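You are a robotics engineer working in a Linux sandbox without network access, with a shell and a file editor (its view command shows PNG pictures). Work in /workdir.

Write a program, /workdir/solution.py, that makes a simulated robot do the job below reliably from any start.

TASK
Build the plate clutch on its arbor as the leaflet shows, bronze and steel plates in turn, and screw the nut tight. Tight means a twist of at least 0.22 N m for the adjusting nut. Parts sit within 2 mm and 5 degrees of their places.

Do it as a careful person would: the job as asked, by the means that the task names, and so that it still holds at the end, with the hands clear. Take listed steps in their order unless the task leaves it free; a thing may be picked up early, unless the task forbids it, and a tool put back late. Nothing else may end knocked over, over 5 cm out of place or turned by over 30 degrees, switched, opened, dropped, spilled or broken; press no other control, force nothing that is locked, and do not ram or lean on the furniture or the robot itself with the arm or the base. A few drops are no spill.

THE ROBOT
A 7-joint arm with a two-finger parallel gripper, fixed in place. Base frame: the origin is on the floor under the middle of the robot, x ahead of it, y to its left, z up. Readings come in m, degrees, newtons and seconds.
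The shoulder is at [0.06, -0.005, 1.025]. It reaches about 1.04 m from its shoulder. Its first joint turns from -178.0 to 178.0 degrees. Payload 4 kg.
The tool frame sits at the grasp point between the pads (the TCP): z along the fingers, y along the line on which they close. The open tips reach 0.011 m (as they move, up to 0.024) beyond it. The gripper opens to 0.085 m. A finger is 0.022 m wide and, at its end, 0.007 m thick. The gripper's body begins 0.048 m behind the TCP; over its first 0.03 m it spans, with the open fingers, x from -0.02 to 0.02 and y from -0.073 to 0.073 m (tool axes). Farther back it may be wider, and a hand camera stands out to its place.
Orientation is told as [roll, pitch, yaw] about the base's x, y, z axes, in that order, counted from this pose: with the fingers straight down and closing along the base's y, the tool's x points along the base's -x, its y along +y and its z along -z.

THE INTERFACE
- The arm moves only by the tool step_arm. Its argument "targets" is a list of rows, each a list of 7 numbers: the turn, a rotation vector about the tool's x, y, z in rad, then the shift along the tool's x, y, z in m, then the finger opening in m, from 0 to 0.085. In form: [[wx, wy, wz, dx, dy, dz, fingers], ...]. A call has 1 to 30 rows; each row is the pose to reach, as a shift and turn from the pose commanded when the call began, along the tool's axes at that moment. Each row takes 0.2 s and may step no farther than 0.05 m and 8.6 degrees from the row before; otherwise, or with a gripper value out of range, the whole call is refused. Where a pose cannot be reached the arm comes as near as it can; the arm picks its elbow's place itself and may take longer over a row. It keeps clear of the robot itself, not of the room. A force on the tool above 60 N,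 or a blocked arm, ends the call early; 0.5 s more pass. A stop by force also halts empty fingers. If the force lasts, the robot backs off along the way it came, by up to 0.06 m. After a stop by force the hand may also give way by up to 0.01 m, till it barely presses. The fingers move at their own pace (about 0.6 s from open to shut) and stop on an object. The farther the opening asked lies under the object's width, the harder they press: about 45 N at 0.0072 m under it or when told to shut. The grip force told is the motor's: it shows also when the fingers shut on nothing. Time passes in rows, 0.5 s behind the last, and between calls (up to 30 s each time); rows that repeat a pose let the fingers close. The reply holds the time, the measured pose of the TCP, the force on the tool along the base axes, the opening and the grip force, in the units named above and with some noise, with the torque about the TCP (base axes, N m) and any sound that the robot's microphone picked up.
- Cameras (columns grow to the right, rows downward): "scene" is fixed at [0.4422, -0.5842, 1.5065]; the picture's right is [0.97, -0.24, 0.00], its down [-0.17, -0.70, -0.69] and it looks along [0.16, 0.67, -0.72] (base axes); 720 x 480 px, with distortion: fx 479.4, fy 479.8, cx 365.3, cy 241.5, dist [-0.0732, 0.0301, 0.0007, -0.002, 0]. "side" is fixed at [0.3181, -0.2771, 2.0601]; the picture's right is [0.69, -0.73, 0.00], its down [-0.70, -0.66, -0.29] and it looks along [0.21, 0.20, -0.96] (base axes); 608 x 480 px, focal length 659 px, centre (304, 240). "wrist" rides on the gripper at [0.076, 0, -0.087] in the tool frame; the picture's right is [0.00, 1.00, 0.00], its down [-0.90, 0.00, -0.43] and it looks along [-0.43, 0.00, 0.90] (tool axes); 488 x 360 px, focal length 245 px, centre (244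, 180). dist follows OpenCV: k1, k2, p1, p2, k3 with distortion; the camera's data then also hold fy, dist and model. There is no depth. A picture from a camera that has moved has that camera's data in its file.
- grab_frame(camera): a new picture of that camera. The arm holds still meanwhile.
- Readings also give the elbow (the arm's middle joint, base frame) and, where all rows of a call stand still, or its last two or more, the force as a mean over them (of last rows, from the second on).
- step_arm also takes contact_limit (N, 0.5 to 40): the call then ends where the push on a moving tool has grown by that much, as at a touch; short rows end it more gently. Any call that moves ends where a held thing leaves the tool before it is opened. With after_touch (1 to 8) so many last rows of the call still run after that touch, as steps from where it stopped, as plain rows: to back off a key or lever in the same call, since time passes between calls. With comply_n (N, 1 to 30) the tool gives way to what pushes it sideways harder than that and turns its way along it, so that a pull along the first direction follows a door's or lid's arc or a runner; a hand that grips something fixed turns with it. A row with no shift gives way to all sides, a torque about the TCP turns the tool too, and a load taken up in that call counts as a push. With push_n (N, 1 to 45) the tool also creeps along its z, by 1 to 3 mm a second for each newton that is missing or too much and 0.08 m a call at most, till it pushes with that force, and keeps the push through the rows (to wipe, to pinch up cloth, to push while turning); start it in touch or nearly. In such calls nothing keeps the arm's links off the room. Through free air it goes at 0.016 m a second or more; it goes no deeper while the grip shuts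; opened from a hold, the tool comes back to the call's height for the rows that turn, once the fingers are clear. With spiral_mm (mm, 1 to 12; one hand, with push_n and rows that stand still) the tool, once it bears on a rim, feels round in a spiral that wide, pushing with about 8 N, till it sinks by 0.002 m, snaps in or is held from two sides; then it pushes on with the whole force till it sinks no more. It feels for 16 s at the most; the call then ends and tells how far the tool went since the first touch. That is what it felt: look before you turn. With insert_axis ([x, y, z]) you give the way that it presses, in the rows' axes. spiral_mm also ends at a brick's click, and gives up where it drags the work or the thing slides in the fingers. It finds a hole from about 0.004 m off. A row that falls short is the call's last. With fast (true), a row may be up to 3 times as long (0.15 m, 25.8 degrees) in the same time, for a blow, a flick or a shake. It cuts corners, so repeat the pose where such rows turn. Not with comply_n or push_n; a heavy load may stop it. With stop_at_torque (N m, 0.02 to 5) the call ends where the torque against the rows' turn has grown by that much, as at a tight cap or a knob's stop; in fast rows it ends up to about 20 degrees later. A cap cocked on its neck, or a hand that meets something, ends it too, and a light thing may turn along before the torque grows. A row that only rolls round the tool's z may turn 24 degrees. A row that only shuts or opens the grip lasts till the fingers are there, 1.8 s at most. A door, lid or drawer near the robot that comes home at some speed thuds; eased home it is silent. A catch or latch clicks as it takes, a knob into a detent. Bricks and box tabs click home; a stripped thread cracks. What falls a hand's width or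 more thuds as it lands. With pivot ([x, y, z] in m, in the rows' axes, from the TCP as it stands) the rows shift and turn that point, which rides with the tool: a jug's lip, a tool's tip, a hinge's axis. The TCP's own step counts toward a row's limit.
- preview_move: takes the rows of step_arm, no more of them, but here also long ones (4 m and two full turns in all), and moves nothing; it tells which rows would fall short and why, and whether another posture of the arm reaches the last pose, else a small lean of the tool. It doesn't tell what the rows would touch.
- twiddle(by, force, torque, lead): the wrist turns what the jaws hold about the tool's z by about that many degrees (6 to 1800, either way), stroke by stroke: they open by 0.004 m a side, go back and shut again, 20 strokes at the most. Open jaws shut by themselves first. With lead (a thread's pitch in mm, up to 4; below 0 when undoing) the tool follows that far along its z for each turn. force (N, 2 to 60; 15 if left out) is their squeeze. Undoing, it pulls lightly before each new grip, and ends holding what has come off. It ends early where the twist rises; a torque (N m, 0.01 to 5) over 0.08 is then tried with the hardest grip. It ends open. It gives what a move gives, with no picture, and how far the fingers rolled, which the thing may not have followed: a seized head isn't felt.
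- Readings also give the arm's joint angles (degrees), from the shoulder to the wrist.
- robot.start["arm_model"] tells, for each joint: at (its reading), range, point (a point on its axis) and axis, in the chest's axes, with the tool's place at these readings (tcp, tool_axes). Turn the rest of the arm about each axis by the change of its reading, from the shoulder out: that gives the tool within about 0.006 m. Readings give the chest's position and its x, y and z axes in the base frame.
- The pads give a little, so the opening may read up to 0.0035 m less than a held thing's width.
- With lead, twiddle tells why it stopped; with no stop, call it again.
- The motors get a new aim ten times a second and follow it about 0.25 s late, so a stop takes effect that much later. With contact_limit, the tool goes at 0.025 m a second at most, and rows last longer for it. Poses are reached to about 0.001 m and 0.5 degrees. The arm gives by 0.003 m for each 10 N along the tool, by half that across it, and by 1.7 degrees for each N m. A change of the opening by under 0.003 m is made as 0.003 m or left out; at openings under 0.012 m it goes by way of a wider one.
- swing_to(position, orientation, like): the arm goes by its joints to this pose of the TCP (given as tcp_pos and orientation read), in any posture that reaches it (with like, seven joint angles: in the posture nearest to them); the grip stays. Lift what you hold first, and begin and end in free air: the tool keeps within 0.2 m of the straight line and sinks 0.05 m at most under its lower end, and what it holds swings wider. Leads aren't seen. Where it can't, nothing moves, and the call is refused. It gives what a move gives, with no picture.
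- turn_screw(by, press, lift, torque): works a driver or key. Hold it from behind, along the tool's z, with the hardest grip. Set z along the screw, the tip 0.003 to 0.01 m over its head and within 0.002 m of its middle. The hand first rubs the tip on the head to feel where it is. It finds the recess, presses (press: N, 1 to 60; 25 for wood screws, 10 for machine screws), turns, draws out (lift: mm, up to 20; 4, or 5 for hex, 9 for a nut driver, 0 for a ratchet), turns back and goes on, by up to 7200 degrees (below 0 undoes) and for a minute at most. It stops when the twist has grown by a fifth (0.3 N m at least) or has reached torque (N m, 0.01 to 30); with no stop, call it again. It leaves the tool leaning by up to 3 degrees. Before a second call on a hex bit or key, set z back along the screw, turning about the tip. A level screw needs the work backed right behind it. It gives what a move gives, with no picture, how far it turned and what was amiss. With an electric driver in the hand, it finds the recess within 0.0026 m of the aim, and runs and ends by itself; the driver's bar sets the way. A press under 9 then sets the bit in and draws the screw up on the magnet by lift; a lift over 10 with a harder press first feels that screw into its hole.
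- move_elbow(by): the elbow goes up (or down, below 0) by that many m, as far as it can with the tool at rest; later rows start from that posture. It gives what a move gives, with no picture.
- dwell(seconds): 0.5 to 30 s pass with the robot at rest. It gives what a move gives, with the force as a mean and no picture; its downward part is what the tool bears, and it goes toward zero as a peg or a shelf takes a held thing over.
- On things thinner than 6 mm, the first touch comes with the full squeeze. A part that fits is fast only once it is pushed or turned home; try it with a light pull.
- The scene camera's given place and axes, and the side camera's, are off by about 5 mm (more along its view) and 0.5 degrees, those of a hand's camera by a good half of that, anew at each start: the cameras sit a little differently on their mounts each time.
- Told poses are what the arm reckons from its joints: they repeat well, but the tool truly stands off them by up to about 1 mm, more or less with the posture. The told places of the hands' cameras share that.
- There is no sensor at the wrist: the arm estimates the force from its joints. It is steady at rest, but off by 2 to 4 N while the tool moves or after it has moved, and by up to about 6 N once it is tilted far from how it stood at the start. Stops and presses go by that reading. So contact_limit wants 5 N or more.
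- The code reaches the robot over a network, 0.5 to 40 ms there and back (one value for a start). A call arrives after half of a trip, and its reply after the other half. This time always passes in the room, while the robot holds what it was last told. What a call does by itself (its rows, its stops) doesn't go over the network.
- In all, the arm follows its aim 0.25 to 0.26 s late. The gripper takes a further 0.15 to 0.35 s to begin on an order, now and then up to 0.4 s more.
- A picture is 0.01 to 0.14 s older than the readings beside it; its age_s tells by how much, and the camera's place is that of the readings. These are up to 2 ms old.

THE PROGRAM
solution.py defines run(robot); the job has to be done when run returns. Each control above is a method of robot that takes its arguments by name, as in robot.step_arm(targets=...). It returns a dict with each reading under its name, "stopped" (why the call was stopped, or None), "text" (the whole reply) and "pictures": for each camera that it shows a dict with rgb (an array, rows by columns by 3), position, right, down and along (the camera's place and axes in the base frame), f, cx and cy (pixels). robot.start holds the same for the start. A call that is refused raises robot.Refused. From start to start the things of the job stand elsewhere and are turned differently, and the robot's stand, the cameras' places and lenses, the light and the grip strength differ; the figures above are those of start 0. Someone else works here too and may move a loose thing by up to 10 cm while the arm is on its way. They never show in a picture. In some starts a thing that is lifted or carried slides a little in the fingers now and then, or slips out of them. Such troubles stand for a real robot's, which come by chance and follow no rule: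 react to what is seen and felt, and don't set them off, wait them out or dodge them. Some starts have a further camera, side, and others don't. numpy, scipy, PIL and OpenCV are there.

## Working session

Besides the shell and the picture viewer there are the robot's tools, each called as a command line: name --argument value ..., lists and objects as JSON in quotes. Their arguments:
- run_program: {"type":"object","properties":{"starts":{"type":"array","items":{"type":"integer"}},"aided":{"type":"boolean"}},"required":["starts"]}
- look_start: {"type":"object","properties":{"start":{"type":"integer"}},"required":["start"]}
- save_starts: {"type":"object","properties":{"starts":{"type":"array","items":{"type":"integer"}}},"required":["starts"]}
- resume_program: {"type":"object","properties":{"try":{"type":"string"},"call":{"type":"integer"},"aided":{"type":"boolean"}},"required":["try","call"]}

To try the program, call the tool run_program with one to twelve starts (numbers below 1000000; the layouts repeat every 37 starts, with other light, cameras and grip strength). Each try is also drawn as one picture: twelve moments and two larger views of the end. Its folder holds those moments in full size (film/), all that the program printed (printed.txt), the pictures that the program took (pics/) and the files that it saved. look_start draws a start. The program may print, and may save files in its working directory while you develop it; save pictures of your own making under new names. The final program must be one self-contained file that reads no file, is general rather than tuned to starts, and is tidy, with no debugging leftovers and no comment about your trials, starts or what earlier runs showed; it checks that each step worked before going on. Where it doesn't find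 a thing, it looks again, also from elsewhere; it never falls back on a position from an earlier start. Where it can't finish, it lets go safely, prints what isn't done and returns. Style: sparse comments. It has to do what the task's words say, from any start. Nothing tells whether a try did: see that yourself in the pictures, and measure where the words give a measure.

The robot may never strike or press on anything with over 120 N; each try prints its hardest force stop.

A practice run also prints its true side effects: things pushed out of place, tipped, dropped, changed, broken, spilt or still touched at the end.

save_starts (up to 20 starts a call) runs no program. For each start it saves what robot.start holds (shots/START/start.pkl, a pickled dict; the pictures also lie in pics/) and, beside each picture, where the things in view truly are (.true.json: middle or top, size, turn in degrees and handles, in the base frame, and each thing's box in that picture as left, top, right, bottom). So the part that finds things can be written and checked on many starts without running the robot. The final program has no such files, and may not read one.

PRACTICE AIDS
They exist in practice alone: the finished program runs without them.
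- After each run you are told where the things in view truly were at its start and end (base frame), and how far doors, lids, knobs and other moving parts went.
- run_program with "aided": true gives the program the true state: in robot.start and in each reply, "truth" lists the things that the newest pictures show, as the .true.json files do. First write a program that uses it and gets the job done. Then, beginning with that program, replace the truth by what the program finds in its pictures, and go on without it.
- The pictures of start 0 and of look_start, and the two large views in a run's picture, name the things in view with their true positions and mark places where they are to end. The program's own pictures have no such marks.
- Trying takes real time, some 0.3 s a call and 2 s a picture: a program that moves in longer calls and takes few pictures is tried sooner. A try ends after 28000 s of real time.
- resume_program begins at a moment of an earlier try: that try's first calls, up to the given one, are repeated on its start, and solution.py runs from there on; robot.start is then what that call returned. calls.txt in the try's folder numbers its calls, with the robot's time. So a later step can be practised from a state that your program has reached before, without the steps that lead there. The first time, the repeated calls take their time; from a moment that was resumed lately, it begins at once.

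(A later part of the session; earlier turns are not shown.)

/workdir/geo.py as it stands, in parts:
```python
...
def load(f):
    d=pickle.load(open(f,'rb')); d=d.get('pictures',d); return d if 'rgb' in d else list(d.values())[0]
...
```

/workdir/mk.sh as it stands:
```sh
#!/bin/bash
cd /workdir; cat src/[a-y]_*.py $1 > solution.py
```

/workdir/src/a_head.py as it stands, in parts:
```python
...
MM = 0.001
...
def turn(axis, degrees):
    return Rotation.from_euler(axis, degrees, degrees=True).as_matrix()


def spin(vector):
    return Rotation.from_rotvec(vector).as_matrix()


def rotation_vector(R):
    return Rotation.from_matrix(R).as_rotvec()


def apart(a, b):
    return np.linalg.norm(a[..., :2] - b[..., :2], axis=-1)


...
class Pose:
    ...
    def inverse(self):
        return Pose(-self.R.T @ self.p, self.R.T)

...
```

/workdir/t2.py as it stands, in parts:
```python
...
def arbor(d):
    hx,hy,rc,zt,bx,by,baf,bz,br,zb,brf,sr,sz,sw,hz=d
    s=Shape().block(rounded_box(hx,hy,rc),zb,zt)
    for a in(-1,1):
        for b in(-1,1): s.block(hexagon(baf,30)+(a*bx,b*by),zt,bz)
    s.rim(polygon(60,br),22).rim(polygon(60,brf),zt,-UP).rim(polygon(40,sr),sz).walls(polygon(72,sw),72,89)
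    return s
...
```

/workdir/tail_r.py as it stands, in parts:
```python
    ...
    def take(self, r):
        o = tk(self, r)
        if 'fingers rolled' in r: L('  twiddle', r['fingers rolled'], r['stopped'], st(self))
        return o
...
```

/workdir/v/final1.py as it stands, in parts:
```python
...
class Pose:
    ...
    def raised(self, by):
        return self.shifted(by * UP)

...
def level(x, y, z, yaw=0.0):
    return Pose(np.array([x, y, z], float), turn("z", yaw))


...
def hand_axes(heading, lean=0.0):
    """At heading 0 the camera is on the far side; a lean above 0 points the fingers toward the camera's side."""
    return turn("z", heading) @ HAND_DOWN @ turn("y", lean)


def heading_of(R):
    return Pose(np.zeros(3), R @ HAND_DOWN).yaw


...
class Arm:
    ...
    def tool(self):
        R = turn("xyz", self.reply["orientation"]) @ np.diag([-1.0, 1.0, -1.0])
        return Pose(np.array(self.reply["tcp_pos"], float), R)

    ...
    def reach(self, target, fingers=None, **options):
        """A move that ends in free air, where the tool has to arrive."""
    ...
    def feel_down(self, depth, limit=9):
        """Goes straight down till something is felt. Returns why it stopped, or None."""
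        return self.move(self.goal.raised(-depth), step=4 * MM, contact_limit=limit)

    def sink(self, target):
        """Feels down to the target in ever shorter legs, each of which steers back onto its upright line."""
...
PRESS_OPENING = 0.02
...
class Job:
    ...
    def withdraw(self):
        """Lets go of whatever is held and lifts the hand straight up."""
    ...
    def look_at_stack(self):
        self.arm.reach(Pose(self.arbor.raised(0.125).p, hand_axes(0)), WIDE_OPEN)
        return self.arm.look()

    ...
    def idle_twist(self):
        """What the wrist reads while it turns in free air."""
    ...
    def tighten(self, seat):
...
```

```bash
cd /workdir; python3 lg.py 059; sed -n '/INSTALL adjusting/,$p' runs/059_start1000/log.txt | cut -c1-170 | head -120; diff <(cut -d' ' -f1,4 runs/058_start1000/calls.txt) <(cut -d' ' -f1,4 runs/059_start1000/calls.txt) | head; grep -n twiddle runs/05[89]_start1000/calls.txt
```

```text
== 059_start1000
grip 27.9 twiddle 880.0 759.0?759.0 it turns too hard, or the strokes slip, at about 0.32  press idle -0.04 [28.0] 80.4/0.27x4/[28.0] 80.4/0.21x5/[28.0] 80.7/0.21x4/[28.0] 80.5/0.27x4/[28.0] 80.6/0.24x5/[27.0]
sink sd [0.34 0.21 0.45 0.16 0.15 0.21] mean [-0.06 -0.09 -0.13  0.02  0.    0.03]
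INSTALL adjusting nut
adjusting nut #48 score 0.84 grip 27.9 t436 p[745.2, -60.6, 766.2] h0 l0 F[-1.2, 0.1, 0.0] o34.0 J [-4, 68, 2, 41, -2, 71, 6]
  grip #49 score 0.70  moved [-0.5, -0.8, -0.0] [0.0, -0.1, 0.0] err [-1.1, 0.8, -1.0] yaw 0.0 tilt 0.2/1
    sink False [-0.0, -0.1, 0.3] [0.0, 0.1, 0.0]
    stop: stopped in row 4: the force on the tool changed by as much as was aske t445 p[725.7, 60.0, 853.4] h-0 l0 F[-0.3, 1.0, -0.2] o34.0
      by swivel None t447 p[726.9, 61.8, 851.4] h45 l1 F[-1.6, 0.4, 4.4] o33.6
      by swivel None t454 p[722.5, 58.8, 850.3] h-160 l1 F[-2.2, 0.9, 3.2] o33.6
    stop: stopped in row 6: the force on the tool changed by as much as was aske t455 p[722.5, 58.8, 850.3] h-160 l1 F[-1.3, 0.5, -1.5] o33.6
  twiddle 880.0 None t525 p[725.0, 59.9, 852.5] h-161 l1 F[-1.7, 0.5, -0.7] o51.2
  twiddle 759.0 it turns too hard, or the strokes slip, at about 0.32 N m t604 p[724.5, 60.6, 849.8] h-72 l1 F[-0.8, -0.5, -0.4] o50.8
  inspect #50 (0.77, [0.0, 0.0, 0.0], -0.0, 'err [0.3, 0.7, 0.3] yaw 0.0 tilt 0.0/0')
  idle -0.04 [28.0]
    sink False [0.5, -0.3, -0.3] [0.2, 0.1, 0.3]
    stop: stopped in row 3: the force on the tool changed by as much as was aske t625 p[726.3, 60.4, 859.7] h20 l0 F[-0.5, -0.5, 0.4] o20.4
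      by None [0.2, -0.2, -22.2] -0.12 t628 p[726.5, 60.6, 859.6] h20 l0 F[-10.9, -2.3, 28.9] o19.1
      by None [-4.2, -1.4, -30.4] 0.0 t629 p[726.1, 60.9, 859.7] h20 l1 F[-5.5, -0.5, 35.9] o19.5
      by None [-5.1, -1.1, -30.7] -0.07 t630 p[725.7, 60.8, 859.9] h20 l1 F[-4.1, 0.2, 36.8] o19.5
      by None [-5.6, -1.0, -30.5] 0.02 t631 p[725.6, 61.1, 859.9] h20 l1 F[-2.6, -0.7, 35.2] o19.9
      by None [-5.4, -0.9, -30.5] 0.02 t631 p[725.6, 61.1, 859.9] h20 l1 F[-2.5, -0.6, 35.0] o19.9
      by None [-5.3, -0.6, -30.6] 0.29 t632 p[725.9, 60.5, 859.9] h17 l1 F[-3.0, -0.6, 34.8] o19.5
      by None [-5.5, -0.1, -30.2] 0.27 t633 p[726.2, 60.2, 859.5] h13 l1 F[-1.1, 0.1, 34.9] o19.5
      by None [-6.7, 1.0, -30.5] 0.27 t634 p[727.2, 59.6, 859.5] h9 l1 F[0.1, -1.9, 36.0] o19.5
      by None [-8.1, 2.3, -30.1] 0.24 t634 p[727.7, 59.1, 859.6] h4 l2 F[3.8, -2.0, 33.7] o19.5
      by None [-9.1, 3.6, -29.7] 0.31 t635 p[727.9, 58.8, 859.8] h1 l2 F[4.8, -4.2, 32.6] o19.9
    stop: stopped in row 6: the held thing left the tool; the commanded pose is  t637 p[725.3, 59.3, 867.9] h0 l2 F[-0.7, -0.3, 0.5] o18.5
  press h 80.4 twist 0.27x4 yaw [28.0] t638 p[725.8, 59.6, 875.4] h0 l2 F[-0.6, 0.4, 0.0] o18.5
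    sink False [0.2, -0.3, 0.2] [0.0, -0.1, 0.0]
    stop: stopped in row 3: the force on the tool changed by as much as was aske t644 p[725.2, 60.9, 859.7] h20 l0 F[-2.1, -1.6, -0.5] o18.5
      by None [-0.2, 0.3, -22.3] 0.03 t646 p[725.4, 60.6, 859.6] h20 l0 F[-12.3, -3.1, 28.8] o19.1
      by None [-4.7, -0.9, -30.2] 0.04 t647 p[724.9, 60.9, 859.7] h20 l1 F[-6.0, -1.3, 35.0] o19.5
      by None [-5.6, -1.0, -30.5] 0.03 t648 p[724.7, 61.2, 859.7] h20 l1 F[-4.8, -0.9, 35.8] o19.5
      by None [-6.0, -0.7, -30.4] 0.08 t648 p[724.7, 61.3, 859.7] h20 l1 F[-4.8, -1.0, 35.5] o19.5
      by None [-6.3, -0.6, -30.3] 0.1 t649 p[724.7, 61.5, 859.7] h20 l1 F[-4.2, -1.9, 35.3] o19.9
      by None [-5.7, -0.3, -30.5] 0.19 t650 p[725.2, 60.6, 859.7] h17 l1 F[-5.0, -2.0, 35.9] o19.5
      by None [-5.7, 0.6, -30.6] 0.32 t651 p[725.9, 59.8, 859.7] h13 l1 F[-5.2, -2.2, 36.5] o19.5
      by None [-6.3, 1.1, -30.3] 0.21 t651 p[726.5, 60.0, 859.6] h9 l1 F[-4.1, -1.7, 34.9] o19.9
      by None [-7.6, 2.2, -30.2] 0.11 t652 p[727.4, 59.4, 859.6] h4 l1 F[-1.6, -2.0, 34.9] o19.5
      by None [-8.8, 3.3, -29.8] 0.18 t653 p[727.8, 59.1, 859.7] h0 l2 F[1.8, -4.3, 33.2] o19.9
      by None [-10.3, 4.8, -29.4] 0.21 t654 p[728.4, 58.5, 859.9] h-4 l2 F[4.0, -5.5, 31.7] o19.9
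  press h 80.4 twist 0.21x5 yaw [28.0] t655 p[728.7, 57.7, 874.9] h-4 l2 F[-1.3, -2.0, 0.3] o18.5
    sink False [-0.5, -0.3, -0.2] [-0.0, 0.1, 0.0]
    stop: stopped in row 3: the force on the tool changed by as much as was aske t662 p[725.3, 60.4, 860.0] h20 l0 F[-1.7, 0.2, 0.3] o18.5
      by None [0.2, 0.1, -22.2] 0.07 t664 p[725.3, 60.1, 859.9] h20 l0 F[-12.0, -1.5, 27.4] o19.1
      by None [-4.1, -1.3, -30.7] -0.02 t665 p[724.8, 60.5, 860.0] h20 l1 F[-6.1, -0.1, 36.3] o19.5
      by None [-5.1, -2.0, -30.2] 0.1 t666 p[724.6, 61.0, 859.7] h20 l1 F[-3.9, 0.2, 36.2] o19.5
      by None [-5.2, -1.9, -30.5] 0.03 t666 p[724.6, 61.0, 859.7] h20 l1 F[-3.8, 0.4, 35.9] o19.5
      by None [-5.3, -1.8, -30.5] -0.02 t667 p[724.6, 61.0, 859.7] h20 l1 F[-3.9, 0.4, 35.7] o19.5
      by None [-4.7, -1.1, -30.8] 0.16 t668 p[725.2, 60.2, 859.8] h16 l1 F[-5.0, 0.1, 35.9] o19.5
      by None [-4.7, -0.3, -30.6] 0.09 t669 p[725.8, 60.0, 859.7] h12 l1 F[-6.3, -0.8, 37.3] o19.5
      by None [-5.7, 1.2, -30.6] 0.28 t669 p[726.8, 59.1, 859.7] h8 l1 F[-3.1, -1.6, 36.1] o19.5
      by None [-7.0, 2.5, -30.1] 0.19 t670 p[727.4, 59.1, 859.6] h4 l1 F[-1.1, -4.1, 34.5] o19.9
      by None [-8.4, 4.0, -29.9] 0.26 t671 p[727.9, 58.6, 859.7] h0 l2 F[2.5, -4.8, 33.3] o19.9
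  press h 80.7 twist 0.21x4 yaw [28.0] t673 p[727.7, 58.6, 874.3] h0 l2 F[-1.6, 0.0, -0.8] o18.5
    sink False [0.0, 0.1, -0.8] [0.2, 0.1, 0.4]
    stop: stopped in row 3: the force on the tool changed by as much as was aske t679 p[725.8, 60.5, 859.9] h20 l0 F[-1.0, 0.7, 1.8] o18.5
      by None [-0.2, 1.0, -20.8] 0.03 t681 p[725.8, 60.3, 859.7] h20 l0 F[-10.1, -1.2, 27.6] o19.1
      by None [-4.5, 0.3, -29.0] 0.02 t682 p[725.3, 60.9, 859.8] h20 l1 F[-5.7, -1.5, 35.3] o19.5
      by None [-6.3, -0.2, -30.4] 0.04 t682 p[725.1, 61.1, 859.9] h20 l1 F[-1.9, -0.8, 36.0] o19.9
      by None [-6.2, -0.2, -30.4] 0.04 t683 p[725.1, 61.1, 859.9] h20 l1 F[-1.7, -0.8, 35.8] o19.9
      by None [-6.0, -0.1, -30.4] 0.04 t684 p[725.1, 61.1, 859.9] h20 l1 F[-1.8, -0.7, 35.5] o19.9
      by None [-5.7, -0.1, -30.4] 0.19 t685 p[725.5, 60.7, 859.8] h17 l1 F[-3.5, -1.8, 36.7] o19.9
      by None [-6.0, 0.1, -30.5] 0.32 t685 p[726.1, 60.5, 859.8] h13 l2 F[-1.7, -1.8, 34.8] o20.4
      by None [-6.8, 1.1, -30.2] 0.25 t686 p[726.8, 59.7, 859.6] h9 l2 F[-0.6, -2.5, 34.6] o19.5
      by None [-7.8, 2.1, -30.5] 0.23 t687 p[727.3, 59.4, 860.0] h4 l2 F[1.9, -4.2, 33.9] o19.9
      by None [-9.2, 3.5, -29.5] 0.27 t688 p[728.0, 58.8, 859.8] h1 l2 F[3.5, -4.4, 32.7] o19.9
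  press h 80.5 twist 0.27x4 yaw [28.0] t689 p[727.3, 58.8, 874.2] h0 l2 F[-0.4, 0.0, 0.2] o18.5
    sink False [0.0, 0.2, -0.4] [0.1, -0.1, 0.0]
    stop: stopped in row 3: the force on the tool changed by as much as was aske t696 p[725.1, 60.8, 859.9] h20 l0 F[-1.9, -0.5, 0.7] o18.5
      by None [-1.1, -0.1, -22.2] -0.01 t698 p[725.0, 60.5, 859.9] h20 l1 F[-7.9, -1.0, 26.4] o19.1
      by None [-5.0, -1.1, -30.5] 0.04 t699 p[724.8, 60.8, 859.9] h20 l1 F[-5.6, -0.7, 35.5] o19.5
      by None [-6.8, -1.8, -30.2] 0.02 t700 p[724.7, 61.2, 859.9] h20 l1 F[-2.1, 0.4, 34.9] o19.5
      by None [-7.0, -1.6, -30.2] 0.04 t700 p[724.7, 61.2, 859.9] h20 l1 F[-2.2, 0.4, 34.8] o19.5
      by None [-7.2, -1.4, -30.1] 0.11 t701 p[724.7, 61.3, 859.9] h20 l1 F[-2.1, 0.3, 34.7] o19.5
      by None [-5.8, -1.4, -30.4] 0.17 t702 p[724.7, 60.9, 859.9] h17 l1 F[-4.2, -1.0, 36.8] o19.5
      by None [-5.4, -1.0, -30.6] 0.27 t702 p[725.3, 60.4, 859.9] h13 l1 F[-4.2, -1.7, 37.0] o19.5
      by None [-5.3, 0.1, -30.4] 0.27 t703 p[725.8, 59.7, 859.7] h9 l1 F[-5.2, -2.5, 36.7] o19.9
      by None [-6.1, 1.1, -30.6] 0.29 t704 p[726.6, 59.5, 859.8] h5 l1 F[-3.1, -3.3, 37.4] o19.5
      by None [-7.3, 2.6, -30.2] 0.24 t705 p[727.3, 59.0, 859.8] h0 l2 F[-0.3, -4.0, 34.9] o19.9
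      by None [-8.7, 4.1, -29.7] 0.12 t705 p[727.9, 58.6, 859.8] h-4 l2 F[1.7, -5.4, 33.5] o19.9
  press h 80.6 twist 0.24x5 yaw [27.0] t707 p[727.7, 58.4, 875.0] h-4 l2 F[-0.6, -0.7, 0.5] o18.5
45,46c45,46
< 45 step_arm
< 46 grab_frame
---
> 45 grab_frame
> 46 step_arm
59,62c59,62
< 59 step_arm
< 60 grab_frame
< 61 step_arm
runs/058_start1000/calls.txt:397:397 537.2 s twiddle
runs/058_start1000/calls.txt:402:402 620.6 s twiddle
runs/059_start1000/calls.txt:391:391 524.9 s twiddle
runs/059_start1000/calls.txt:396:396 604.5 s twiddle
```

```bash
cd /workdir; grep -h "twiddle" runs/05*/log.txt runs/04[5-9]*/log.txt 2>/dev/null | grep -v None | cut -c1-110 | awk '{$2="";print}' | sed 's/ t[0-9]* p.*//' | sort | uniq -c | sort -rn | head -30
python3 - <<'E'
import pickle
d=pickle.load(open('runs/059_start1000/log.pkl','rb'))
t=open('tail_log.py').read()+f'''
def build(self):
    print(self.robot.start['stopped'], self.robot.start.get('fingers rolled'))
    self.arm.mount[:] = {d['mount'].tolist()}
    self.arbor = Pose(np.array({d['arbor'][0].tolist()}), np.array({d['arbor'][1].tolist()})); self.table = self.arbor.p[2]
    self.done = 12
    self.arm.fingers = self.arm.reply['opening']
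    self.withdraw()
    self.look_at_stack()
    self.tighten(0.081)
Job.build = build
'''
open('tail_r.py','w').write(t)
E
./mk.sh tail_r.py
```

```text
     13 twiddle  the twist at the wrist rose to the torque asked for
      3 twiddle  it turns too hard, or the strokes slip, at about 0.34 N m
      2 twiddle  it turns too hard, or the strokes slip, at about 0.35 N m
      2 twiddle  it turns too hard, or the strokes slip, at about 0.29 N m
      1 twiddle  it turns too hard, or the strokes slip, at about 0.33 N m
      1 twiddle  it turns too hard, or the strokes slip, at about 0.32 N m
```

resume_program --try "058_start1000" --call 402 --aided true

```text
start 1000: the program ran to its end; ended at 879 s after 288 calls; force stops 0; side effects: none; picture: runs/060_start1000/film.png
truly, at the start (base frame, m): clutch washer middle [0.588, 0.33, 0.761], turned -90.0 degrees; clutch drum middle [0.612, 0.059, 0.762], turned -83.0 degrees; clutch hub middle [0.58, 0.394, 0.756], turned -139.0 degrees; bronze clutch plate middle [0.68, 0.35, 0.761], turned -90.0 degrees; steel clutch plate middle [0.68, -0.14, 0.761], turned -73.0 degrees; bronze clutch plate middle [0.68, 0.258, 0.761], turned -68.0 degrees; steel clutch plate middle [0.68, -0.225, 0.761], turned -39.0 degrees; bronze clutch plate middle [0.772, 0.35, 0.761], turned -46.0 degrees; steel clutch plate middle [0.77, -0.14, 0.761], turned -5.0 degrees; bronze clutch plate middle [0.772, 0.258, 0.761], turned -24.0 degrees; pressure plate middle [0.578, 0.175, 0.745], turned -139.0 degrees; thrust collar middle [0.77, -0.225, 0.761], turned -90.0 degrees; adjusting nut middle [0.744, -0.062, 0.747], turned 138.0 degrees
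truly, at the end (base frame, m): clutch washer middle [0.725, 0.06, 0.764], turned -91.0 degrees; clutch drum middle [0.725, 0.06, 0.788], turned -91.0 degrees; clutch hub middle [0.725, 0.06, 0.794], turned -150.0 degrees; bronze clutch plate middle [0.725, 0.059, 0.788], turned -91.0 degrees; steel clutch plate middle [0.725, 0.06, 0.784], turned -90.0 degrees; bronze clutch plate middle [0.725, 0.06, 0.78], turned -91.0 degrees; steel clutch plate middle [0.725, 0.06, 0.792], turned -30.0 degrees; bronze clutch plate middle [0.725, 0.06, 0.804], turned -91.0 degrees; steel clutch plate middle [0.725, 0.06, 0.8], turned -30.0 degrees; bronze clutch plate middle [0.725, 0.06, 0.796], turned -1.0 degrees; pressure plate middle [0.725, 0.06, 0.811], turned -151.0 degrees; thrust collar middle [0.724, 0.06, 0.819], turned -90.0 degrees; adjusting nut middle [0.725, 0.06, 0.828], turned 27.0 degrees; clutch leaflet middle [1.021, 0.126, 0.873], turned -78.0 degrees
it turns too hard, or the strokes slip, at about 0.33 N m 800.0
Stopped: the nut could not be shown to be tight. Not done: adjusting nut.
```

```bash
cd /workdir; grep -E "idle|press h|twiddle" runs/060_start1000/log.txt | cut -c1-150; grep -E "by " runs/060_start1000/log.txt | cut -c1-130 | head -40; for d in runs/05[1-7]* runs/04[5-9]* runs/050*; do [ -f $d/log.txt ] && grep -q "press h" $d/log.txt && echo $(basename $d) grip $(grep -o "grip [0-9.]* t" $d/log.txt | tail -1 | cut -d' ' -f2) $(grep -o "at about [0-9.]*\|torque asked" $d/log.txt) $(grep -E "idle" $d/log.txt | awk '{print "idle",$2,$3}') $(grep "press h" $d/log.txt | awk '{print $5 $7}'); done
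```

```text
  twiddle 800.0 it turns too hard, or the strokes slip, at about 0.33 N m t621 p[725.3, 60.6, 849.0] h-121 l1 F[-0.2, -0.2, 0.1] o51.2
  idle 0.01 [36.0]
  press h 80.6 twist 0.17x5 yaw [32.0] t654 p[726.0, 59.6, 875.2] h-4 l1 F[-0.7, -2.3, -0.6] o19.9
  press h 80.6 twist 0.26x4 yaw [30.0] t672 p[726.5, 59.6, 875.5] h0 l2 F[-1.5, -1.1, 0.6] o19.9
  press h 80.5 twist 0.24x3 yaw [29.0] t689 p[728.3, 59.3, 873.5] h0 l2 F[-0.9, -0.2, -0.9] o18.9
  press h 80.4 twist 0.24x4 yaw [29.0] t707 p[728.3, 58.9, 875.1] h0 l2 F[-0.8, -1.3, 0.4] o18.9
  press h 80.4 twist 0.23x2 yaw [28.0] t723 p[728.2, 60.2, 873.2] h4 l2 F[-1.6, -0.8, -0.5] o18.9
  press h 80.5 twist 0.21x5 yaw [28.0] t740 p[729.0, 58.9, 875.0] h-4 l2 F[-0.6, -1.3, -0.6] o18.9
  press h 80.3 twist 0.20x4 yaw [28.0] t758 p[728.8, 58.4, 875.3] h0 l2 F[-0.6, 0.2, 0.6] o18.9
  press h 80.4 twist 0.25x4 yaw [28.0] t774 p[727.5, 58.4, 875.0] h0 l2 F[-2.1, -1.3, 0.2] o18.9
  press h 80.6 twist 0.25x4 yaw [28.0] t792 p[728.2, 59.5, 874.1] h-0 l2 F[-1.7, -0.5, -0.9] o18.9
  press h 80.3 twist 0.19x1 yaw [28.0] t807 p[726.9, 59.7, 873.8] h9 l2 F[-1.7, 0.6, 0.7] o18.9
  press h 80.4 twist 0.19x4 yaw [28.0] t825 p[726.0, 59.9, 874.4] h0 l1 F[-0.5, -0.1, 0.3] o18.9
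  press h 80.4 twist 0.15x4 yaw [28.0] t842 p[728.8, 59.4, 874.7] h0 l2 F[-2.6, -1.2, 0.0] o18.9
  press h 80.5 twist 0.22x4 yaw [27.0] t859 p[727.9, 58.1, 874.9] h0 l2 F[1.0, -1.4, -0.4] o18.9
  press h 80.4 twist 0.21x5 yaw [27.0] t877 p[727.9, 58.8, 875.1] h-4 l1 F[-0.4, -1.2, 0.0] o18.9
    stop: stopped in row 3: the force on the tool changed by as much as was aske t642 p[725.4, 60.9, 859.9] h20 l1 F[-1.2, -0.9, -
      by None [0.0, -0.3, -22.8] 0.13 t644 p[725.5, 60.4, 859.7] h20 l0 F[-13.3, -2.8, 28.0] o20.4
      by None [-5.3, -2.3, -30.4] 0.07 t645 p[725.0, 60.7, 859.7] h20 l1 F[-4.5, -0.5, 33.7] o21.2
      by None [-5.7, -2.4, -30.4] 0.05 t646 p[724.9, 60.7, 859.7] h20 l1 F[-2.5, 0.0, 34.1] o21.6
      by None [-5.4, -2.3, -30.5] 0.04 t647 p[725.0, 60.6, 859.7] h20 l1 F[-5.3, -0.2, 34.6] o21.2
      by None [-6.1, -2.4, -30.3] 0.03 t648 p[724.9, 60.7, 859.7] h20 l1 F[-2.7, 0.0, 34.5] o21.6
      by None [-5.1, -2.0, -30.5] 0.33 t648 p[724.9, 60.5, 859.7] h17 l1 F[-3.6, -0.6, 34.9] o21.2
      by None [-4.5, -1.2, -30.8] 0.31 t649 p[725.2, 60.1, 859.8] h13 l1 F[-5.9, -0.2, 36.2] o21.2
      by None [-4.4, -0.2, -30.6] 0.2 t650 p[725.7, 59.8, 859.7] h9 l1 F[-8.1, -1.5, 36.6] o21.2
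      by None [-5.2, 0.6, -30.4] 0.05 t650 p[726.6, 59.8, 859.4] h5 l1 F[-6.9, -2.1, 36.0] o21.6
      by None [-6.7, 1.8, -30.5] 0.15 t651 p[727.4, 59.3, 859.5] h0 l2 F[-3.1, -2.8, 34.8] o21.6
      by None [-8.1, 3.4, -30.1] 0.16 t652 p[727.9, 58.7, 859.7] h-4 l2 F[1.7, -3.9, 32.7] o21.6
    stop: stopped in row 3: the force on the tool changed by as much as was aske t661 p[725.7, 60.2, 859.9] h20 l0 F[-1.7, -0.7, -
      by None [0.1, 0.5, -22.5] -0.03 t662 p[725.5, 60.3, 859.8] h20 l0 F[-11.4, -2.7, 28.3] o20.4
      by None [-4.2, -0.1, -30.5] -0.08 t664 p[725.0, 60.6, 859.7] h20 l1 F[-7.5, -2.0, 36.2] o21.2
      by None [-6.0, -0.2, -30.4] 0.03 t664 p[724.8, 60.7, 859.7] h20 l1 F[-3.5, -1.7, 35.8] o21.6
      by None [-6.1, -0.0, -30.4] 0.04 t665 p[724.8, 60.7, 859.7] h20 l1 F[-3.7, -1.7, 35.5] o21.6
      by None [-6.2, 0.1, -30.4] 0.03 t666 p[724.8, 60.7, 859.7] h20 l1 F[-3.4, -1.7, 35.5] o21.6
      by None [-5.3, 0.1, -30.6] 0.29 t667 p[725.0, 60.7, 859.7] h16 l1 F[-3.6, -2.3, 36.5] o21.6
      by None [-5.3, 0.6, -30.6] 0.29 t667 p[725.8, 60.1, 859.6] h12 l2 F[-2.9, -2.7, 36.7] o21.2
      by None [-6.2, 1.5, -30.5] 0.17 t668 p[726.7, 59.7, 859.6] h8 l2 F[-2.3, -2.0, 36.1] o21.2
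      by None [-7.3, 2.4, -30.1] 0.36 t669 p[727.3, 59.5, 859.5] h4 l2 F[1.0, -3.0, 35.6] o21.6
      by None [-8.9, 3.8, -29.9] 0.2 t670 p[728.0, 58.8, 859.7] h0 l2 F[4.1, -3.2, 33.4] o21.6
    stop: stopped in row 3: the force on the tool changed by as much as was aske t678 p[725.5, 60.4, 859.8] h20 l0 F[-1.7, 0.8, 0.
      by None [-0.2, 0.9, -22.1] 0.13 t680 p[725.3, 60.6, 859.7] h20 l0 F[-10.6, -1.2, 27.4] o20.4
      by None [-4.3, 0.4, -30.7] 0.13 t681 p[724.5, 61.2, 859.8] h20 l1 F[-6.2, -1.3, 36.0] o22.1
      by None [-5.8, 0.6, -30.6] 0.27 t683 p[724.3, 61.0, 860.0] h20 l2 F[-1.8, -2.1, 33.9] o21.2
      by None [-5.4, 0.3, -30.5] 0.19 t683 p[724.4, 60.9, 860.0] h20 l1 F[-3.2, -1.4, 34.2] o20.8
      by None [-5.6, 0.2, -30.5] 0.21 t684 p[724.4, 60.9, 860.0] h20 l1 F[-3.3, -1.4, 34.2] o20.8
      by None [-4.6, 0.2, -30.6] 0.31 t685 p[724.8, 60.7, 859.9] h16 l1 F[-5.1, -2.1, 35.1] o20.8
      by None [-4.3, 0.7, -30.6] 0.3 t686 p[725.5, 60.2, 859.7] h13 l1 F[-4.9, -2.0, 35.4] o20.4
      by None [-5.2, 1.2, -30.8] 0.22 t686 p[726.7, 60.0, 859.8] h8 l1 F[-5.4, -3.2, 35.3] o20.8
      by None [-6.5, 2.1, -30.2] 0.19 t687 p[727.4, 59.6, 859.6] h4 l1 F[-1.2, -4.6, 33.4] o20.8
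      by stopped in row 1: the held thing left th [0.0, 0.0, 0.0] -0.07 t688 p[727.9, 59.1, 860.4] h0 l2 F[-2.2, -1.1, 2.9] o18.9
    stop: stopped in row 3: the force on the tool changed by as much as was aske t696 p[726.1, 60.3, 859.7] h20 l0 F[-1.2, -0.1, 0
      by None [-0.6, -0.4, -22.0] 0.0 t698 p[725.8, 60.8, 859.6] h20 l0 F[-7.6, -1.5, 26.9] o19.5
      by None [-4.2, -1.1, -30.7] 0.07 t699 p[725.3, 61.0, 859.7] h20 l1 F[-5.0, -0.1, 36.1] o20.4
      by None [-5.9, -0.9, -30.4] 0.06 t700 p[725.2, 61.1, 859.7] h20 l1 F[-2.4, -0.5, 35.8] o20.8
      by None [-6.3, -0.8, -30.3] 0.07 t700 p[725.1, 61.1, 859.7] h20 l1 F[-0.6, -0.2, 33.9] o20.8
      by None [-5.9, -0.6, -30.4] 0.05 t701 p[725.1, 61.1, 859.7] h20 l2 F[-0.5, -0.4, 33.9] o20.8
051_start65 grip 23.2 idle 0.02 [49.0] 0.34x6[49.0] 0.24x4[49.0] 0.33x5[49.0]
051_start68 grip 43.7 torque asked idle 0.10 [-15.0] 0.00x0[-15.0] 0.42x4[-16.0] 0.00x0[-16.0] 0.00x0[-16.0] 0.27x3[-16.0] 0.34x1[-16.0] 0.33x1[-16.0] 0.22x5[-16.0] 0.45x6[-16.0] 0.00x0[-16.0] 0.00x0[-16.0] 0.33x6[-16.0]
051_start73 grip 22.7 at about 0.33 idle -0.04 [148.0] 0.36x7[135.0] 0.21x5[135.0]
051_start75 grip 24.6 at about 0.35 idle 0.06 [-50.0] 0.26x5[-52.0] 0.23x4[-52.0] 0.29x6[-55.0] 0.29x4[-55.0] 0.29x5[-55.0] 0.33x5[-55.0] 0.27x5[-55.0] 0.33x4[-55.0] 0.29x4[-55.0] 0.32x5[-56.0]
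051_start77 grip 35.8 torque asked idle -0.03 [40.0] 0.22x6[40.0] 0.24x6[40.0]
051_start79 grip 26.6 torque asked idle 0.05 [123.0] 0.38x7[104.0] 0.34x7[92.0]
051_start80 grip 29.7 torque asked idle -0.03 [-83.0] 0.00x0[-83.0] 0.26x6[-83.0] 0.18x5[-83.0] 0.21x4[-83.0] 0.14x5[-83.0] 0.26x5[-83.0]
051_start81 grip 28.0 at about 0.29 idle -0.11 [16.0] 0.28x4[16.0] 0.36x7[14.0] 0.27x7[-2.0]
054_start82 grip 33.1 torque asked idle -0.08 [-3.0] 0.17x5[-3.0] 0.19x6[-4.0] 0.16x6[-4.0]
054_start83 grip 24.8 at about 0.34 idle 0.07 [-117.0] 0.34x7[-132.0] 0.35x6[-140.0]
054_start84 grip 22.8 at about 0.35 idle -0.09 [31.0] 0.29x7[4.0] 0.06x6[4.0]
054_start85 grip 27.8 idle -0.02 [42.0] 0.13x3[42.0] 0.23x5[42.0] 0.33x5[42.0]
054_start86 grip 22.4 idle -0.17 [107.0] 0.07x7[99.0] 0.06x5[99.0] 0.08x6[99.0]
054_start87 grip 24.7 idle -0.05 [-69.0] 0.27x6[-78.0] 0.25x5[-80.0] 0.18x4[-80.0]
054_start88 grip 33.3 torque asked idle -0.00 [174.0] 0.27x2[174.0] 0.29x5[174.0] 0.25x5[173.0]
054_start89 grip 36.7 torque asked idle -0.02 [-56.0] 0.00x0[-56.0] 0.32x2[-56.0] 0.40x3[-56.0] 0.26x5[-56.0] 0.30x1[-56.0] 0.31x5[-56.0]
054_start90 grip 25.4 idle 0.06 [-156.0] 0.41x6[-166.0] 0.37x5[-167.0] 0.45x6[-167.0]
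054_start91 grip 35.0 torque asked idle 0.06 [-131.0] 0.28x6[-132.0] 0.31x6[-132.0] 0.36x6[-132.0]
054_start92 grip 40.6 torque asked idle 0.12 [148.0] 0.41x3[148.0] 0.30x7[148.0] 0.49x7[141.0]
054_start93 grip 21.2 at about 0.29 idle 0.03 [146.0] 0.37x7[119.0] 0.38x7[110.0]
047_start64 grip 37.7 torque asked idle -0.01 [175.0] 0.30x7[175.0] 0.27x5[175.0]
047_start66 grip 30.8 at about 0.34 idle -0.06 [146.0] 0.22x5[143.0] 0.23x5[138.0] 0.16x4[138.0]
047_start67 grip 39.7 idle 0.02 [91.0] 0.30x5[91.0] 0.35x5[91.0] 0.34x5[91.0]
047_start70 grip 42.2 torque asked idle 0.07 [73.0] 0.00x0[73.0] 0.28x6[73.0] 0.27x5[72.0] 0.27x5[72.0] 0.24x5[72.0] 0.21x4[72.0] 0.26x5[72.0] 0.29x5[72.0] 0.27x4[72.0] 0.31x5[72.0] 0.29x5[72.0] 0.26x5[72.0] 0.23x5[72.0] 0.23x5[72.0]
047_start71 grip 25.4 torque asked idle 0.24 [107.0] 0.51x6[100.0] 0.50x7[100.0]
047_start72 grip 30.2 at about 0.34 idle 0.09 [46.0] 0.34x4[37.0] 0.33x6[33.0] 0.00x0[32.0] 0.32x6[29.0] 0.37x5[23.0] 0.34x5[23.0]
047_start74 grip 36.4 torque asked idle -0.02 [-95.0] 0.22x4[-95.0] 0.21x6[-95.0] 0.21x5[-95.0] 0.20x5[-95.0] 0.24x4[-95.0] 0.22x5[-95.0] 0.28x5[-95.0]
```

```bash
cd /workdir; cat > pr.py <<'E'
import sys,re,glob,numpy as np
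for d in sorted(sum([glob.glob(f'/workdir/runs/{a}*') for a in sys.argv[1:]],[])):
    try: L=open(d+'/log.txt').read().splitlines()
    except: continue
    idle=None; S=[]; cur=[]; yaws=[]
    for l in L:
        if l.startswith('  idle'): idle=float(l.split()[1]); yaws=[l.split()[2]]; cur=[]
        m=re.match(r'      by None \[(.*?)\] (\S+) t\d+ p\[(.*?)\] h(\S+) l(\d+) F\[(.*?)\]',l)
        if m and idle is not None: cur.append([*eval(m[1]),float(m[2]),*eval(m[3]),float(m[4]),*eval(m[6])])
        if l.startswith('  press'):
            yaws.append(l.split()[6])
            if cur:
                c=np.array(cur); k=(c[:,7]>18.5).sum(); S.append((c[max(k-1,0)],c[k:]))
            cur=[]
    if not S: continue
    by=[[s[k,3]-idle for _,s in S if len(s)>k] for k in range(8)]
    dr=np.array([(s[2,4:6]-a[4:6]) for a,s in S if len(s)>2])
    print(d.split('/')[-1],len(S),' '.join('%.2f'%np.mean(b) for b in by if b),'| drift',dr.mean(0).round(1) if len(dr) else '', 'Fz %.0f'%np.mean([a[10] for a,s in S]),'x %.0f y %.0f'%tuple(S[0][0][4:6]),yaws[0],yaws[-1])
E
python3 pr.py 047 051 054 059 060; grep -l "push_n=PRESS\|push_n=4[0-9]" v/* *.py; cat ex1.py | head -40
```

```text
047_start64 2 0.49 0.33 0.28 0.22 0.36 0.24 0.35 0.35 | drift [ 1.4 -1.9] Fz 40 x 674 y 61 [175.0] [175.0]
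047_start66 3 0.32 0.37 0.25 0.22 0.24 0.24 | drift [ 1.8 -0.9] Fz 36 x 724 y 60 [146.0] [138.0]
047_start67 3 0.36 0.32 0.33 0.34 0.28 0.29 | drift [ 0.7 -1. ] Fz 41 x 625 y 10 [91.0] [91.0]
047_start70 14 0.23 0.20 0.19 0.19 0.18 0.21 0.32 | drift [ 1.1 -1.1] Fz 36 x 725 y -90 [73.0] [72.0]
047_start71 2 0.39 0.33 0.27 0.28 0.12 0.27 0.22 0.42 | drift [ 0.4 -1.3] Fz 43 x 624 y -40 [107.0] [100.0]
047_start72 6 0.34 0.30 0.25 0.32 0.24 0.16 0.17 | drift [ 0.6 -1. ] Fz 45 x 576 y -90 [46.0] [23.0]
047_start74 7 0.26 0.28 0.26 0.20 0.25 0.24 0.24 | drift [ 1.2 -1. ] Fz 39 x 674 y 10 [-95.0] [-95.0]
051_start65 3 0.32 0.31 0.23 0.29 0.26 0.34 0.42 | drift [ 2.1 -1.1] Fz 40 x 675 y 58 [49.0] [49.0]
051_start68 12 0.32 0.27 0.28 0.25 0.20 0.16 0.26 | drift [ 0.8 -1. ] Fz 41 x 625 y -138 [-15.0] [-16.0]
051_start73 2 0.39 0.31 0.28 0.34 0.29 0.33 0.48 0.46 | drift [ 0.8 -1.8] Fz 40 x 625 y -88 [148.0] [135.0]
051_start75 10 0.24 0.23 0.24 0.21 0.23 0.23 0.31 | drift [ 1.9 -1. ] Fz 35 x 723 y 60 [-50.0] [-56.0]
051_start77 2 0.32 0.42 0.32 0.23 0.26 0.19 0.16 | drift [ 0.4 -1. ] Fz 41 x 624 y -90 [40.0] [40.0]
051_start79 2 0.39 0.40 0.40 0.34 0.31 0.12 0.27 0.33 | drift [-0.2 -0.1] Fz 41 x 574 y 59 [123.0] [92.0]
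051_start80 6 0.32 0.27 0.27 0.14 0.22 0.30 0.32 | drift [ 1.1 -1. ] Fz 36 x 723 y -88 [-83.0] [-83.0]
051_start81 3 0.40 0.39 0.36 0.48 0.43 0.40 0.36 0.51 | drift [ 0.6 -1.3] Fz 43 x 625 y 60 [16.0] [-2.0]
054_start82 3 0.22 0.29 0.25 0.21 0.32 0.24 0.20 | drift [ 0.7 -1.3] Fz 35 x 724 y -140 [-3.0] [-4.0]
054_start83 2 0.42 0.31 0.28 0.27 0.27 0.24 0.27 0.26 | drift [ 0.4 -0.4] Fz 40 x 674 y -40 [-117.0] [-140.0]
054_start84 2 0.24 0.21 0.26 0.27 0.16 0.24 0.33 0.59 | drift [ 0.8 -0.8] Fz 43 x 574 y -140 [31.0] [4.0]
054_start85 3 0.20 0.31 0.29 0.24 0.21 0.26 | drift [ 1.4 -1. ] Fz 38 x 675 y -90 [42.0] [42.0]
054_start86 3 0.27 0.25 0.23 0.26 0.17 0.23 0.28 0.35 | drift [ 0.9 -0.7] Fz 38 x 674 y -141 [107.0] [99.0]
054_start87 3 0.32 0.33 0.33 0.28 0.24 0.25 0.34 | drift [ 1.8 -1.3] Fz 40 x 674 y 61 [-69.0] [-80.0]
054_start88 3 0.33 0.34 0.32 0.32 0.23 0.08 | drift [ 1.2 -1.1] Fz 39 x 676 y -91 [174.0] [173.0]
054_start89 6 0.20 0.31 0.34 0.31 0.36 0.36 | drift [ 0.9 -1.3] Fz 44 x 525 y 211 [-56.0] [-56.0]
054_start90 3 0.32 0.40 0.45 0.40 0.23 0.27 0.37 | drift [ 1.3 -0.9] Fz 44 x 624 y 60 [-156.0] [-167.0]
054_start91 3 0.29 0.32 0.28 0.21 0.21 0.29 0.24 | drift [ 0.4 -0.8] Fz 38 x 672 y -91 [-131.0] [-132.0]
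054_start92 3 0.35 0.38 0.27 0.38 0.28 0.11 0.11 0.32 | drift [ 1.  -1.7] Fz 42 x 574 y 160 [148.0] [141.0]
054_start93 2 0.38 0.42 0.41 0.39 0.29 0.34 0.33 0.25 | drift [ 0.2 -0.7] Fz 44 x 575 y -90 [146.0] [110.0]
059_start1000 5 0.24 0.29 0.30 0.25 0.29 0.21 | drift [ 1.7 -1.6] Fz 35 x 726 y 61 [28.0] [27.0]
060_start1000 14 0.22 0.24 0.19 0.17 0.20 0.21 | drift [ 1.8 -1.2] Fz 35 x 725 y 61 [36.0] [27.0]

def run(robot):
    job = Job(robot); arm = job.arm; arm.fingers = robot.start['opening']
    def rep():
        r = robot.grab_frame(camera='wrist')
        t = [t for t in r['truth'] if t['name'] == 'steel clutch plate' and abs(t['centre'][1] + .03) < .06 and t['centre'][0] < .69]
        return np.array(t[0]['centre']), t[0]['tilt']
    c, _ = rep(); arm.move(arm.goal.raised(.06), .062)
    for lean in (0, 6, 12, 21, 30, 42):
        out = []
        for dx in (-1.7, 0, 1.7):
            s = Sighting(STEEL, level(c[0], c[1] + dx * MM, .7391), 1)
            g = grasp_pose(s, .7391, 70, lean)
            arm.move(g.raised(.03), .062); arm.move(g.raised(.012)); arm.move(g, step=.005); arm.align(g)
            arm.grip(0.0); o = arm.reply['opening']
            arm.move(g.raised(.02), step=.007); arm.move(g.raised(.021)); c2, tilt = rep()
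            out.append((round(o * 1000, 1), round(arm.reply['opening'] * 1000, 1), round(c2[2] * 1000), tilt))
            arm.move(g.raised(.001), step=.007); arm.grip(.062); arm.move(g.raised(.03)); c, _ = rep()
        print(lean, out)
```

```bash
cd /workdir; cat > exbase.py <<'E'

def setup(robot):
    job = Job(robot); arm = job.arm; arm.fingers = robot.start['opening']
    job.arbor = level(ARB[0], ARB[1], ARB[2], 0); job.table = ARB[2]; job.done = 12
    def nut():
        r = robot.grab_frame(camera='scene')
        return [t['yaw'] for t in r['truth'] if t['name'] in ('adjusting nut',)]
    def st():
        r = arm.reply
        return 'p%s lead%s h%.1f tl%s F%s M%s o%.1f %s' % (np.round((arm.tool.p - job.arbor.p) * 1000, 1).tolist(), np.round((arm.goal.p - arm.tool.p) * 1000, 1).tolist(), heading_of(arm.tool.R), np.round(np.degrees(arm.tool.R[:2, 2]), 1).tolist(), r['ft_force'], r['moment'], r['opening'] * 1000, (r['stopped'] or '')[:60])
    job.withdraw()
    return job, arm, nut, st
E
python3 -c "
import pickle;d=pickle.load(open('runs/059_start1000/log.pkl','rb'));print(d['arbor'][0])"
cat > ex3.py <<'E'
ARB = (0.7253, 0.0605, 0.7403)
def run(robot):
    job, arm, nut, st = setup(robot)
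    print(nut(), 'idle', job.idle_twist())
    for trial in range(3):
        above = Pose(job.arbor.raised(0.135).p, hand_axes(20))
        arm.reach(above, PRESS_OPENING)
        arm.sink(above.raised(-0.012)) or arm.feel_down(0.01, 8)
        print('touch', st())
        def rows(n, a): return [[0, 0, np.radians(a) * (k + 1), 0, 0, 0, arm.fingers] for k in range(n)]
        arm.reply = robot.step_arm(targets=rows(10, 0), push_n=45); print(st()); 
        if trial == 0: print(arm.reply['text'])
        arm.reply = robot.step_arm(targets=rows(10, 0), push_n=45); print(st())
        for k in range(5):
            arm.reply = robot.step_arm(targets=rows(2, 2), push_n=45); print('  ', st())
        print(nut())
        arm.take(arm.reply)
        for _ in range(4):
            arm.take(robot.step_arm(targets=[[0, 0, 0, 0, 0, -0.008 * (k + 1), arm.fingers] for k in range(3)])); 
            if arm.tool.p[2] > above.p[2] - .003: break
        print('up', st())
E
cat exbase.py ex3.py > tail_r.py; ./mk.sh tail_r.py
```

```text
[0.72529336 0.06067776 0.73980001]
```

resume_program --try "058_start1000" --call 402 --aided true

```text
start 1000: the program ran to its end; ended at 696 s after 69 calls; force stops 0; side effects: none; picture: runs/061_start1000/film.png
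truly, at the start (base frame, m): clutch washer middle [0.588, 0.33, 0.761], turned -90.0 degrees; clutch drum middle [0.612, 0.059, 0.762], turned -83.0 degrees; clutch hub middle [0.58, 0.394, 0.756], turned -139.0 degrees; bronze clutch plate middle [0.68, 0.35, 0.761], turned -90.0 degrees; steel clutch plate middle [0.68, -0.14, 0.761], turned -73.0 degrees; bronze clutch plate middle [0.68, 0.258, 0.761], turned -68.0 degrees; steel clutch plate middle [0.68, -0.225, 0.761], turned -39.0 degrees; bronze clutch plate middle [0.772, 0.35, 0.761], turned -46.0 degrees; steel clutch plate middle [0.77, -0.14, 0.761], turned -5.0 degrees; bronze clutch plate middle [0.772, 0.258, 0.761], turned -24.0 degrees; pressure plate middle [0.578, 0.175, 0.745], turned -139.0 degrees; thrust collar middle [0.77, -0.225, 0.761], turned -90.0 degrees; adjusting nut middle [0.744, -0.062, 0.747], turned 138.0 degrees
truly, at the end (base frame, m): clutch drum middle [0.725, 0.06, 0.788], turned -91.0 degrees; bronze clutch plate middle [0.725, 0.059, 0.788], turned -91.0 degrees; bronze clutch plate middle [0.725, 0.06, 0.78], turned -91.0 degrees; bronze clutch plate middle [0.725, 0.06, 0.804], turned -91.0 degrees; bronze clutch plate middle [0.725, 0.06, 0.796], turned -1.0 degrees; pressure plate middle [0.725, 0.06, 0.811], turned -151.0 degrees; thrust collar middle [0.725, 0.06, 0.818], turned -90.0 degrees; adjusting nut middle [0.725, 0.06, 0.828], turned 25.0 degrees; clutch leaflet middle [1.021, 0.126, 0.873], turned -78.0 degrees
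43.7] M[0.04, 0.26, 0.3] o22.9 
   p[4.3, -1.2, 118.3] lead[-3.8, 1.9, 1.4] h4.5 tl[0.8, -0.2] F[-12.4, -2.2, 44.2] M[-0.25, 0.19, 0.26] o23.1 
   p[4.8, -2.0, 118.3] lead[-4.3, 2.7, 1.4] h0.4 tl[1.2, 0.1] F[-10.2, -3.0, 43.3] M[-0.17, 0.38, 0.23] o23.5 
[35.0]
up p[4.6, 0.9, 143.1] lead[0.0, 0.0, 0.0] h-0.0 tl[0.7, -0.3] F[-0.1, 0.4, -1.2] M[-0.01, -0.02, -0.21] o19.5 
touch p[0.1, -0.2, 119.4] lead[0.0, 0.0, 0.0] h20.0 tl[0.2, 0.3] F[-1.7, -0.6, 0.4] M[0.13, -0.14, 0.03] o19.5 stopped in row 3: the force on the tool changed by as much a
p[0.5, -1.1, 119.2] lead[-0.4, 0.9, 0.2] h20.0 tl[0.3, 0.5] F[-19.0, -3.6, 45.7] M[0.13, 0.53, 0.01] o22.1 
p[0.5, -1.1, 119.2] lead[-0.4, 0.9, 0.2] h20.0 tl[0.3, 0.5] F[-18.6, -3.6, 44.7] M[0.13, 0.5, 0.14] o22.1 
   p[1.0, -1.3, 119.2] lead[-0.9, 1.1, 0.2] h16.6 tl[0.3, 0.6] F[-17.1, -4.3, 45.1] M[0.05, 0.47, 0.33] o21.6 
   p[1.0, -1.0, 119.2] lead[-0.9, 0.8, 0.2] h12.3 tl[0.7, 0.4] F[-15.6, -3.0, 45.4] M[-0.05, 0.49, 0.24] o21.6 
   p[1.9, -0.7, 119.3] lead[-1.8, 0.5, 0.1] h8.5 tl[0.8, 0.0] F[-16.0, -2.7, 44.2] M[-0.11, 0.28, 0.38] o21.6 
   p[3.0, -1.1, 119.3] lead[-2.9, 0.9, 0.1] h4.2 tl[1.2, -0.1] F[-13.5, -3.2, 44.4] M[-0.12, 0.15, 0.16] o20.8 
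   p[4.1, -1.3, 119.3] lead[-4.0, 1.1, 0.1] h0.4 tl[1.0, -0.3] F[-10.7, -3.2, 44.0] M[-0.14, 0.43, 0.05] o20.8 
[30.0]
up p[0.1, 0.2, 152.2] lead[0.0, 0.0, 0.0] h-0.0 tl[-0.1, 0.2] F[-0.7, -0.6, -1.4] M[0.18, -0.14, -0.13] o19.1 
touch p[-0.3, 0.0, 119.4] lead[0.0, 0.0, 0.0] h20.2 tl[0.1, -0.1] F[-0.7, -0.4, 0.3] M[0.02, 0.0, -0.09] o19.1 stopped in row 3: the force on the tool changed by as much a
p[0.0, -0.4, 119.2] lead[-0.3, 0.4, 0.2] h20.1 tl[0.5, 0.3] F[-17.0, -4.0, 45.0] M[0.07, 0.75, 0.18] o20.4 
p[0.0, -0.4, 119.2] lead[-0.3, 0.4, 0.2] h20.1 tl[0.5, 0.3] F[-16.6, -3.8, 44.7] M[0.01, 0.78, 0.12] o20.4 
   p[0.3, -0.6, 119.2] lead[-0.6, 0.6, 0.2] h16.5 tl[0.3, 0.3] F[-16.7, -3.1, 45.7] M[0.02, 0.91, 0.12] o20.8 
   p[1.1, -0.9, 119.3] lead[-1.4, 0.9, 0.1] h12.7 tl[0.3, 0.3] F[-15.7, -3.1, 45.3] M[0.07, 0.63, 0.29] o20.8 
   p[1.7, 0.0, 119.5] lead[-2.0, 0.0, -0.1] h8.6 tl[0.8, -0.2] F[-13.4, -2.5, 44.8] M[-0.25, 0.66, 0.2] o20.8 
   p[3.0, -0.5, 119.0] lead[-3.3, 0.5, 0.4] h4.3 tl[0.7, -0.3] F[-11.2, -2.2, 44.2] M[-0.37, 0.52, 0.27] o20.8 
   p[4.0, -1.1, 119.3] lead[-4.3, 1.1, 0.1] h0.6 tl[1.1, -0.4] F[-10.1, -2.4, 44.3] M[-0.37, 0.7, 0.21] o21.2 
[25.0]
up p[-1.1, -0.3, 150.4] lead[0.0, 0.0, 0.0] h-0.0 tl[0.3, -0.1] F[-1.2, 0.5, -0.5] M[-0.16, -0.17, -0.03] o19.1
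```

```bash
cd /workdir; cat > ex3.py <<'E'
ARB = (0.7253, 0.0605, 0.7400)
def run(robot):
    job, arm, nut, st = setup(robot)
    idle = job.idle_twist(); print(nut(), 'idle', idle)
    def push(shift, angle, lev):
        bend = -lev * rotation_vector(arm.tool.R @ hand_axes(heading_of(arm.tool.R)).T) * (1, 1, 0)
        R = arm.goal.R
        target = Pose(arm.goal.p + np.r_[shift, 0], spin(bend) @ R @ turn('z', angle))
        rel = arm.goal.inverse() @ target
        rows = [[*map(float, s * rotation_vector(rel.R)), *map(float, s * rel.p), arm.fingers] for s in ((.5, 1) if angle else (.25, .5, .75, 1, 1))]
        arm.reply = robot.step_arm(targets=rows, push_n=45); arm.goal = target
        return arm.reply['stopped']
    for opening, lev in [(0.02, 0)] * 3 + [(0.02, .7)] * 3 + [(0.025, .7)] * 3:
        above = Pose(job.arbor.raised(0.135).p, hand_axes(20))
        arm.reach(above, opening); rest = arm.force
        arm.sink(above.raised(-0.012)) or arm.feel_down(0.01, 8)
        push((0, 0), 0, 0)
        for _ in range(4):
            push(0.5 * MM * (arm.force - rest)[:2], 0, lev)
        s0 = st(); m = []
        for k in range(6):
            if push((above.p - arm.tool.p)[:2], 4, lev): break
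            m.append(arm.reply['moment'][2] - idle)
            if apart(arm.tool.p, above.p) > 3 * MM: break
        print(opening, lev, np.round(m, 2), nut()); print('   ', s0[:110]); print('   ', st()[:130])
        for _ in range(4):
            back = arm.goal.R.T @ np.r_[(arm.tool.p - arm.goal.p)[:2] * .6, 0.024]
            arm.reply = robot.step_arm(targets=[[0, 0, 0, *map(float, back * (k + 1) / 3), arm.fingers] for k in range(3)])
            arm.goal = arm.goal @ Pose(back)
            if arm.reply['stopped']: arm.take(arm.reply)
            if arm.tool.p[2] > above.p[2] - .01: break
        arm.take(arm.reply)
E
cat exbase.py ex3.py > tail_r.py; ./mk.sh tail_r.py; sed -n 1,80p src/a_head.py
```

```text
"""Builds the plate clutch on its arbor and screws the adjusting nut tight."""
from dataclasses import dataclass, field

import cv2
import numpy as np
from scipy import ndimage
from scipy.spatial.transform import Rotation

MM = 0.001
UP = np.array([0.0, 0.0, 1.0])
HAND_DOWN = np.diag([1.0, -1.0, -1.0])


class Trouble(Exception):
    """The job cannot go on."""


class Mishap(Exception):
    """A part is not where it should be; it has to be looked for and taken anew."""


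def unit(v):
    return v / np.maximum(np.linalg.norm(v, axis=-1, keepdims=True), 1e-12)


def turn(axis, degrees):
    return Rotation.from_euler(axis, degrees, degrees=True).as_matrix()


def spin(vector):
    return Rotation.from_rotvec(vector).as_matrix()


def rotation_vector(R):
    return Rotation.from_matrix(R).as_rotvec()


def apart(a, b):
    return np.linalg.norm(a[..., :2] - b[..., :2], axis=-1)


def wrap(angle, period):
    return (angle + period / 2) % period - period / 2


@dataclass
class Pose:
    p: np.ndarray
    R: np.ndarray = field(default_factory=lambda: np.eye(3))

    def __matmul__(self, other):
        return Pose(self(other.p), self.R @ other.R)

    def __call__(self, points):
        return np.asarray(points) @ self.R.T + self.p

    def inverse(self):
        return Pose(-self.R.T @ self.p, self.R.T)

    def shifted(self, by):
        return Pose(self.p + by, self.R)

    def raised(self, by):
        return self.shifted(by * UP)

    def nudged(self, x):
        return self @ Pose(np.asarray(x[:3]), spin(x[3:6]))

    @property
    def yaw(self):
        return np.degrees(np.arctan2(self.R[1, 0] - self.R[0, 1], self.R[0, 0] + self.R[1, 1]))

    @property
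    def tilt(self):
        return np.degrees(np.arccos(min(1.0, abs(self.R[2, 2]))))


def level(x, y, z, yaw=0.0):
    return Pose(np.array([x, y, z], float), turn("z", yaw))
```

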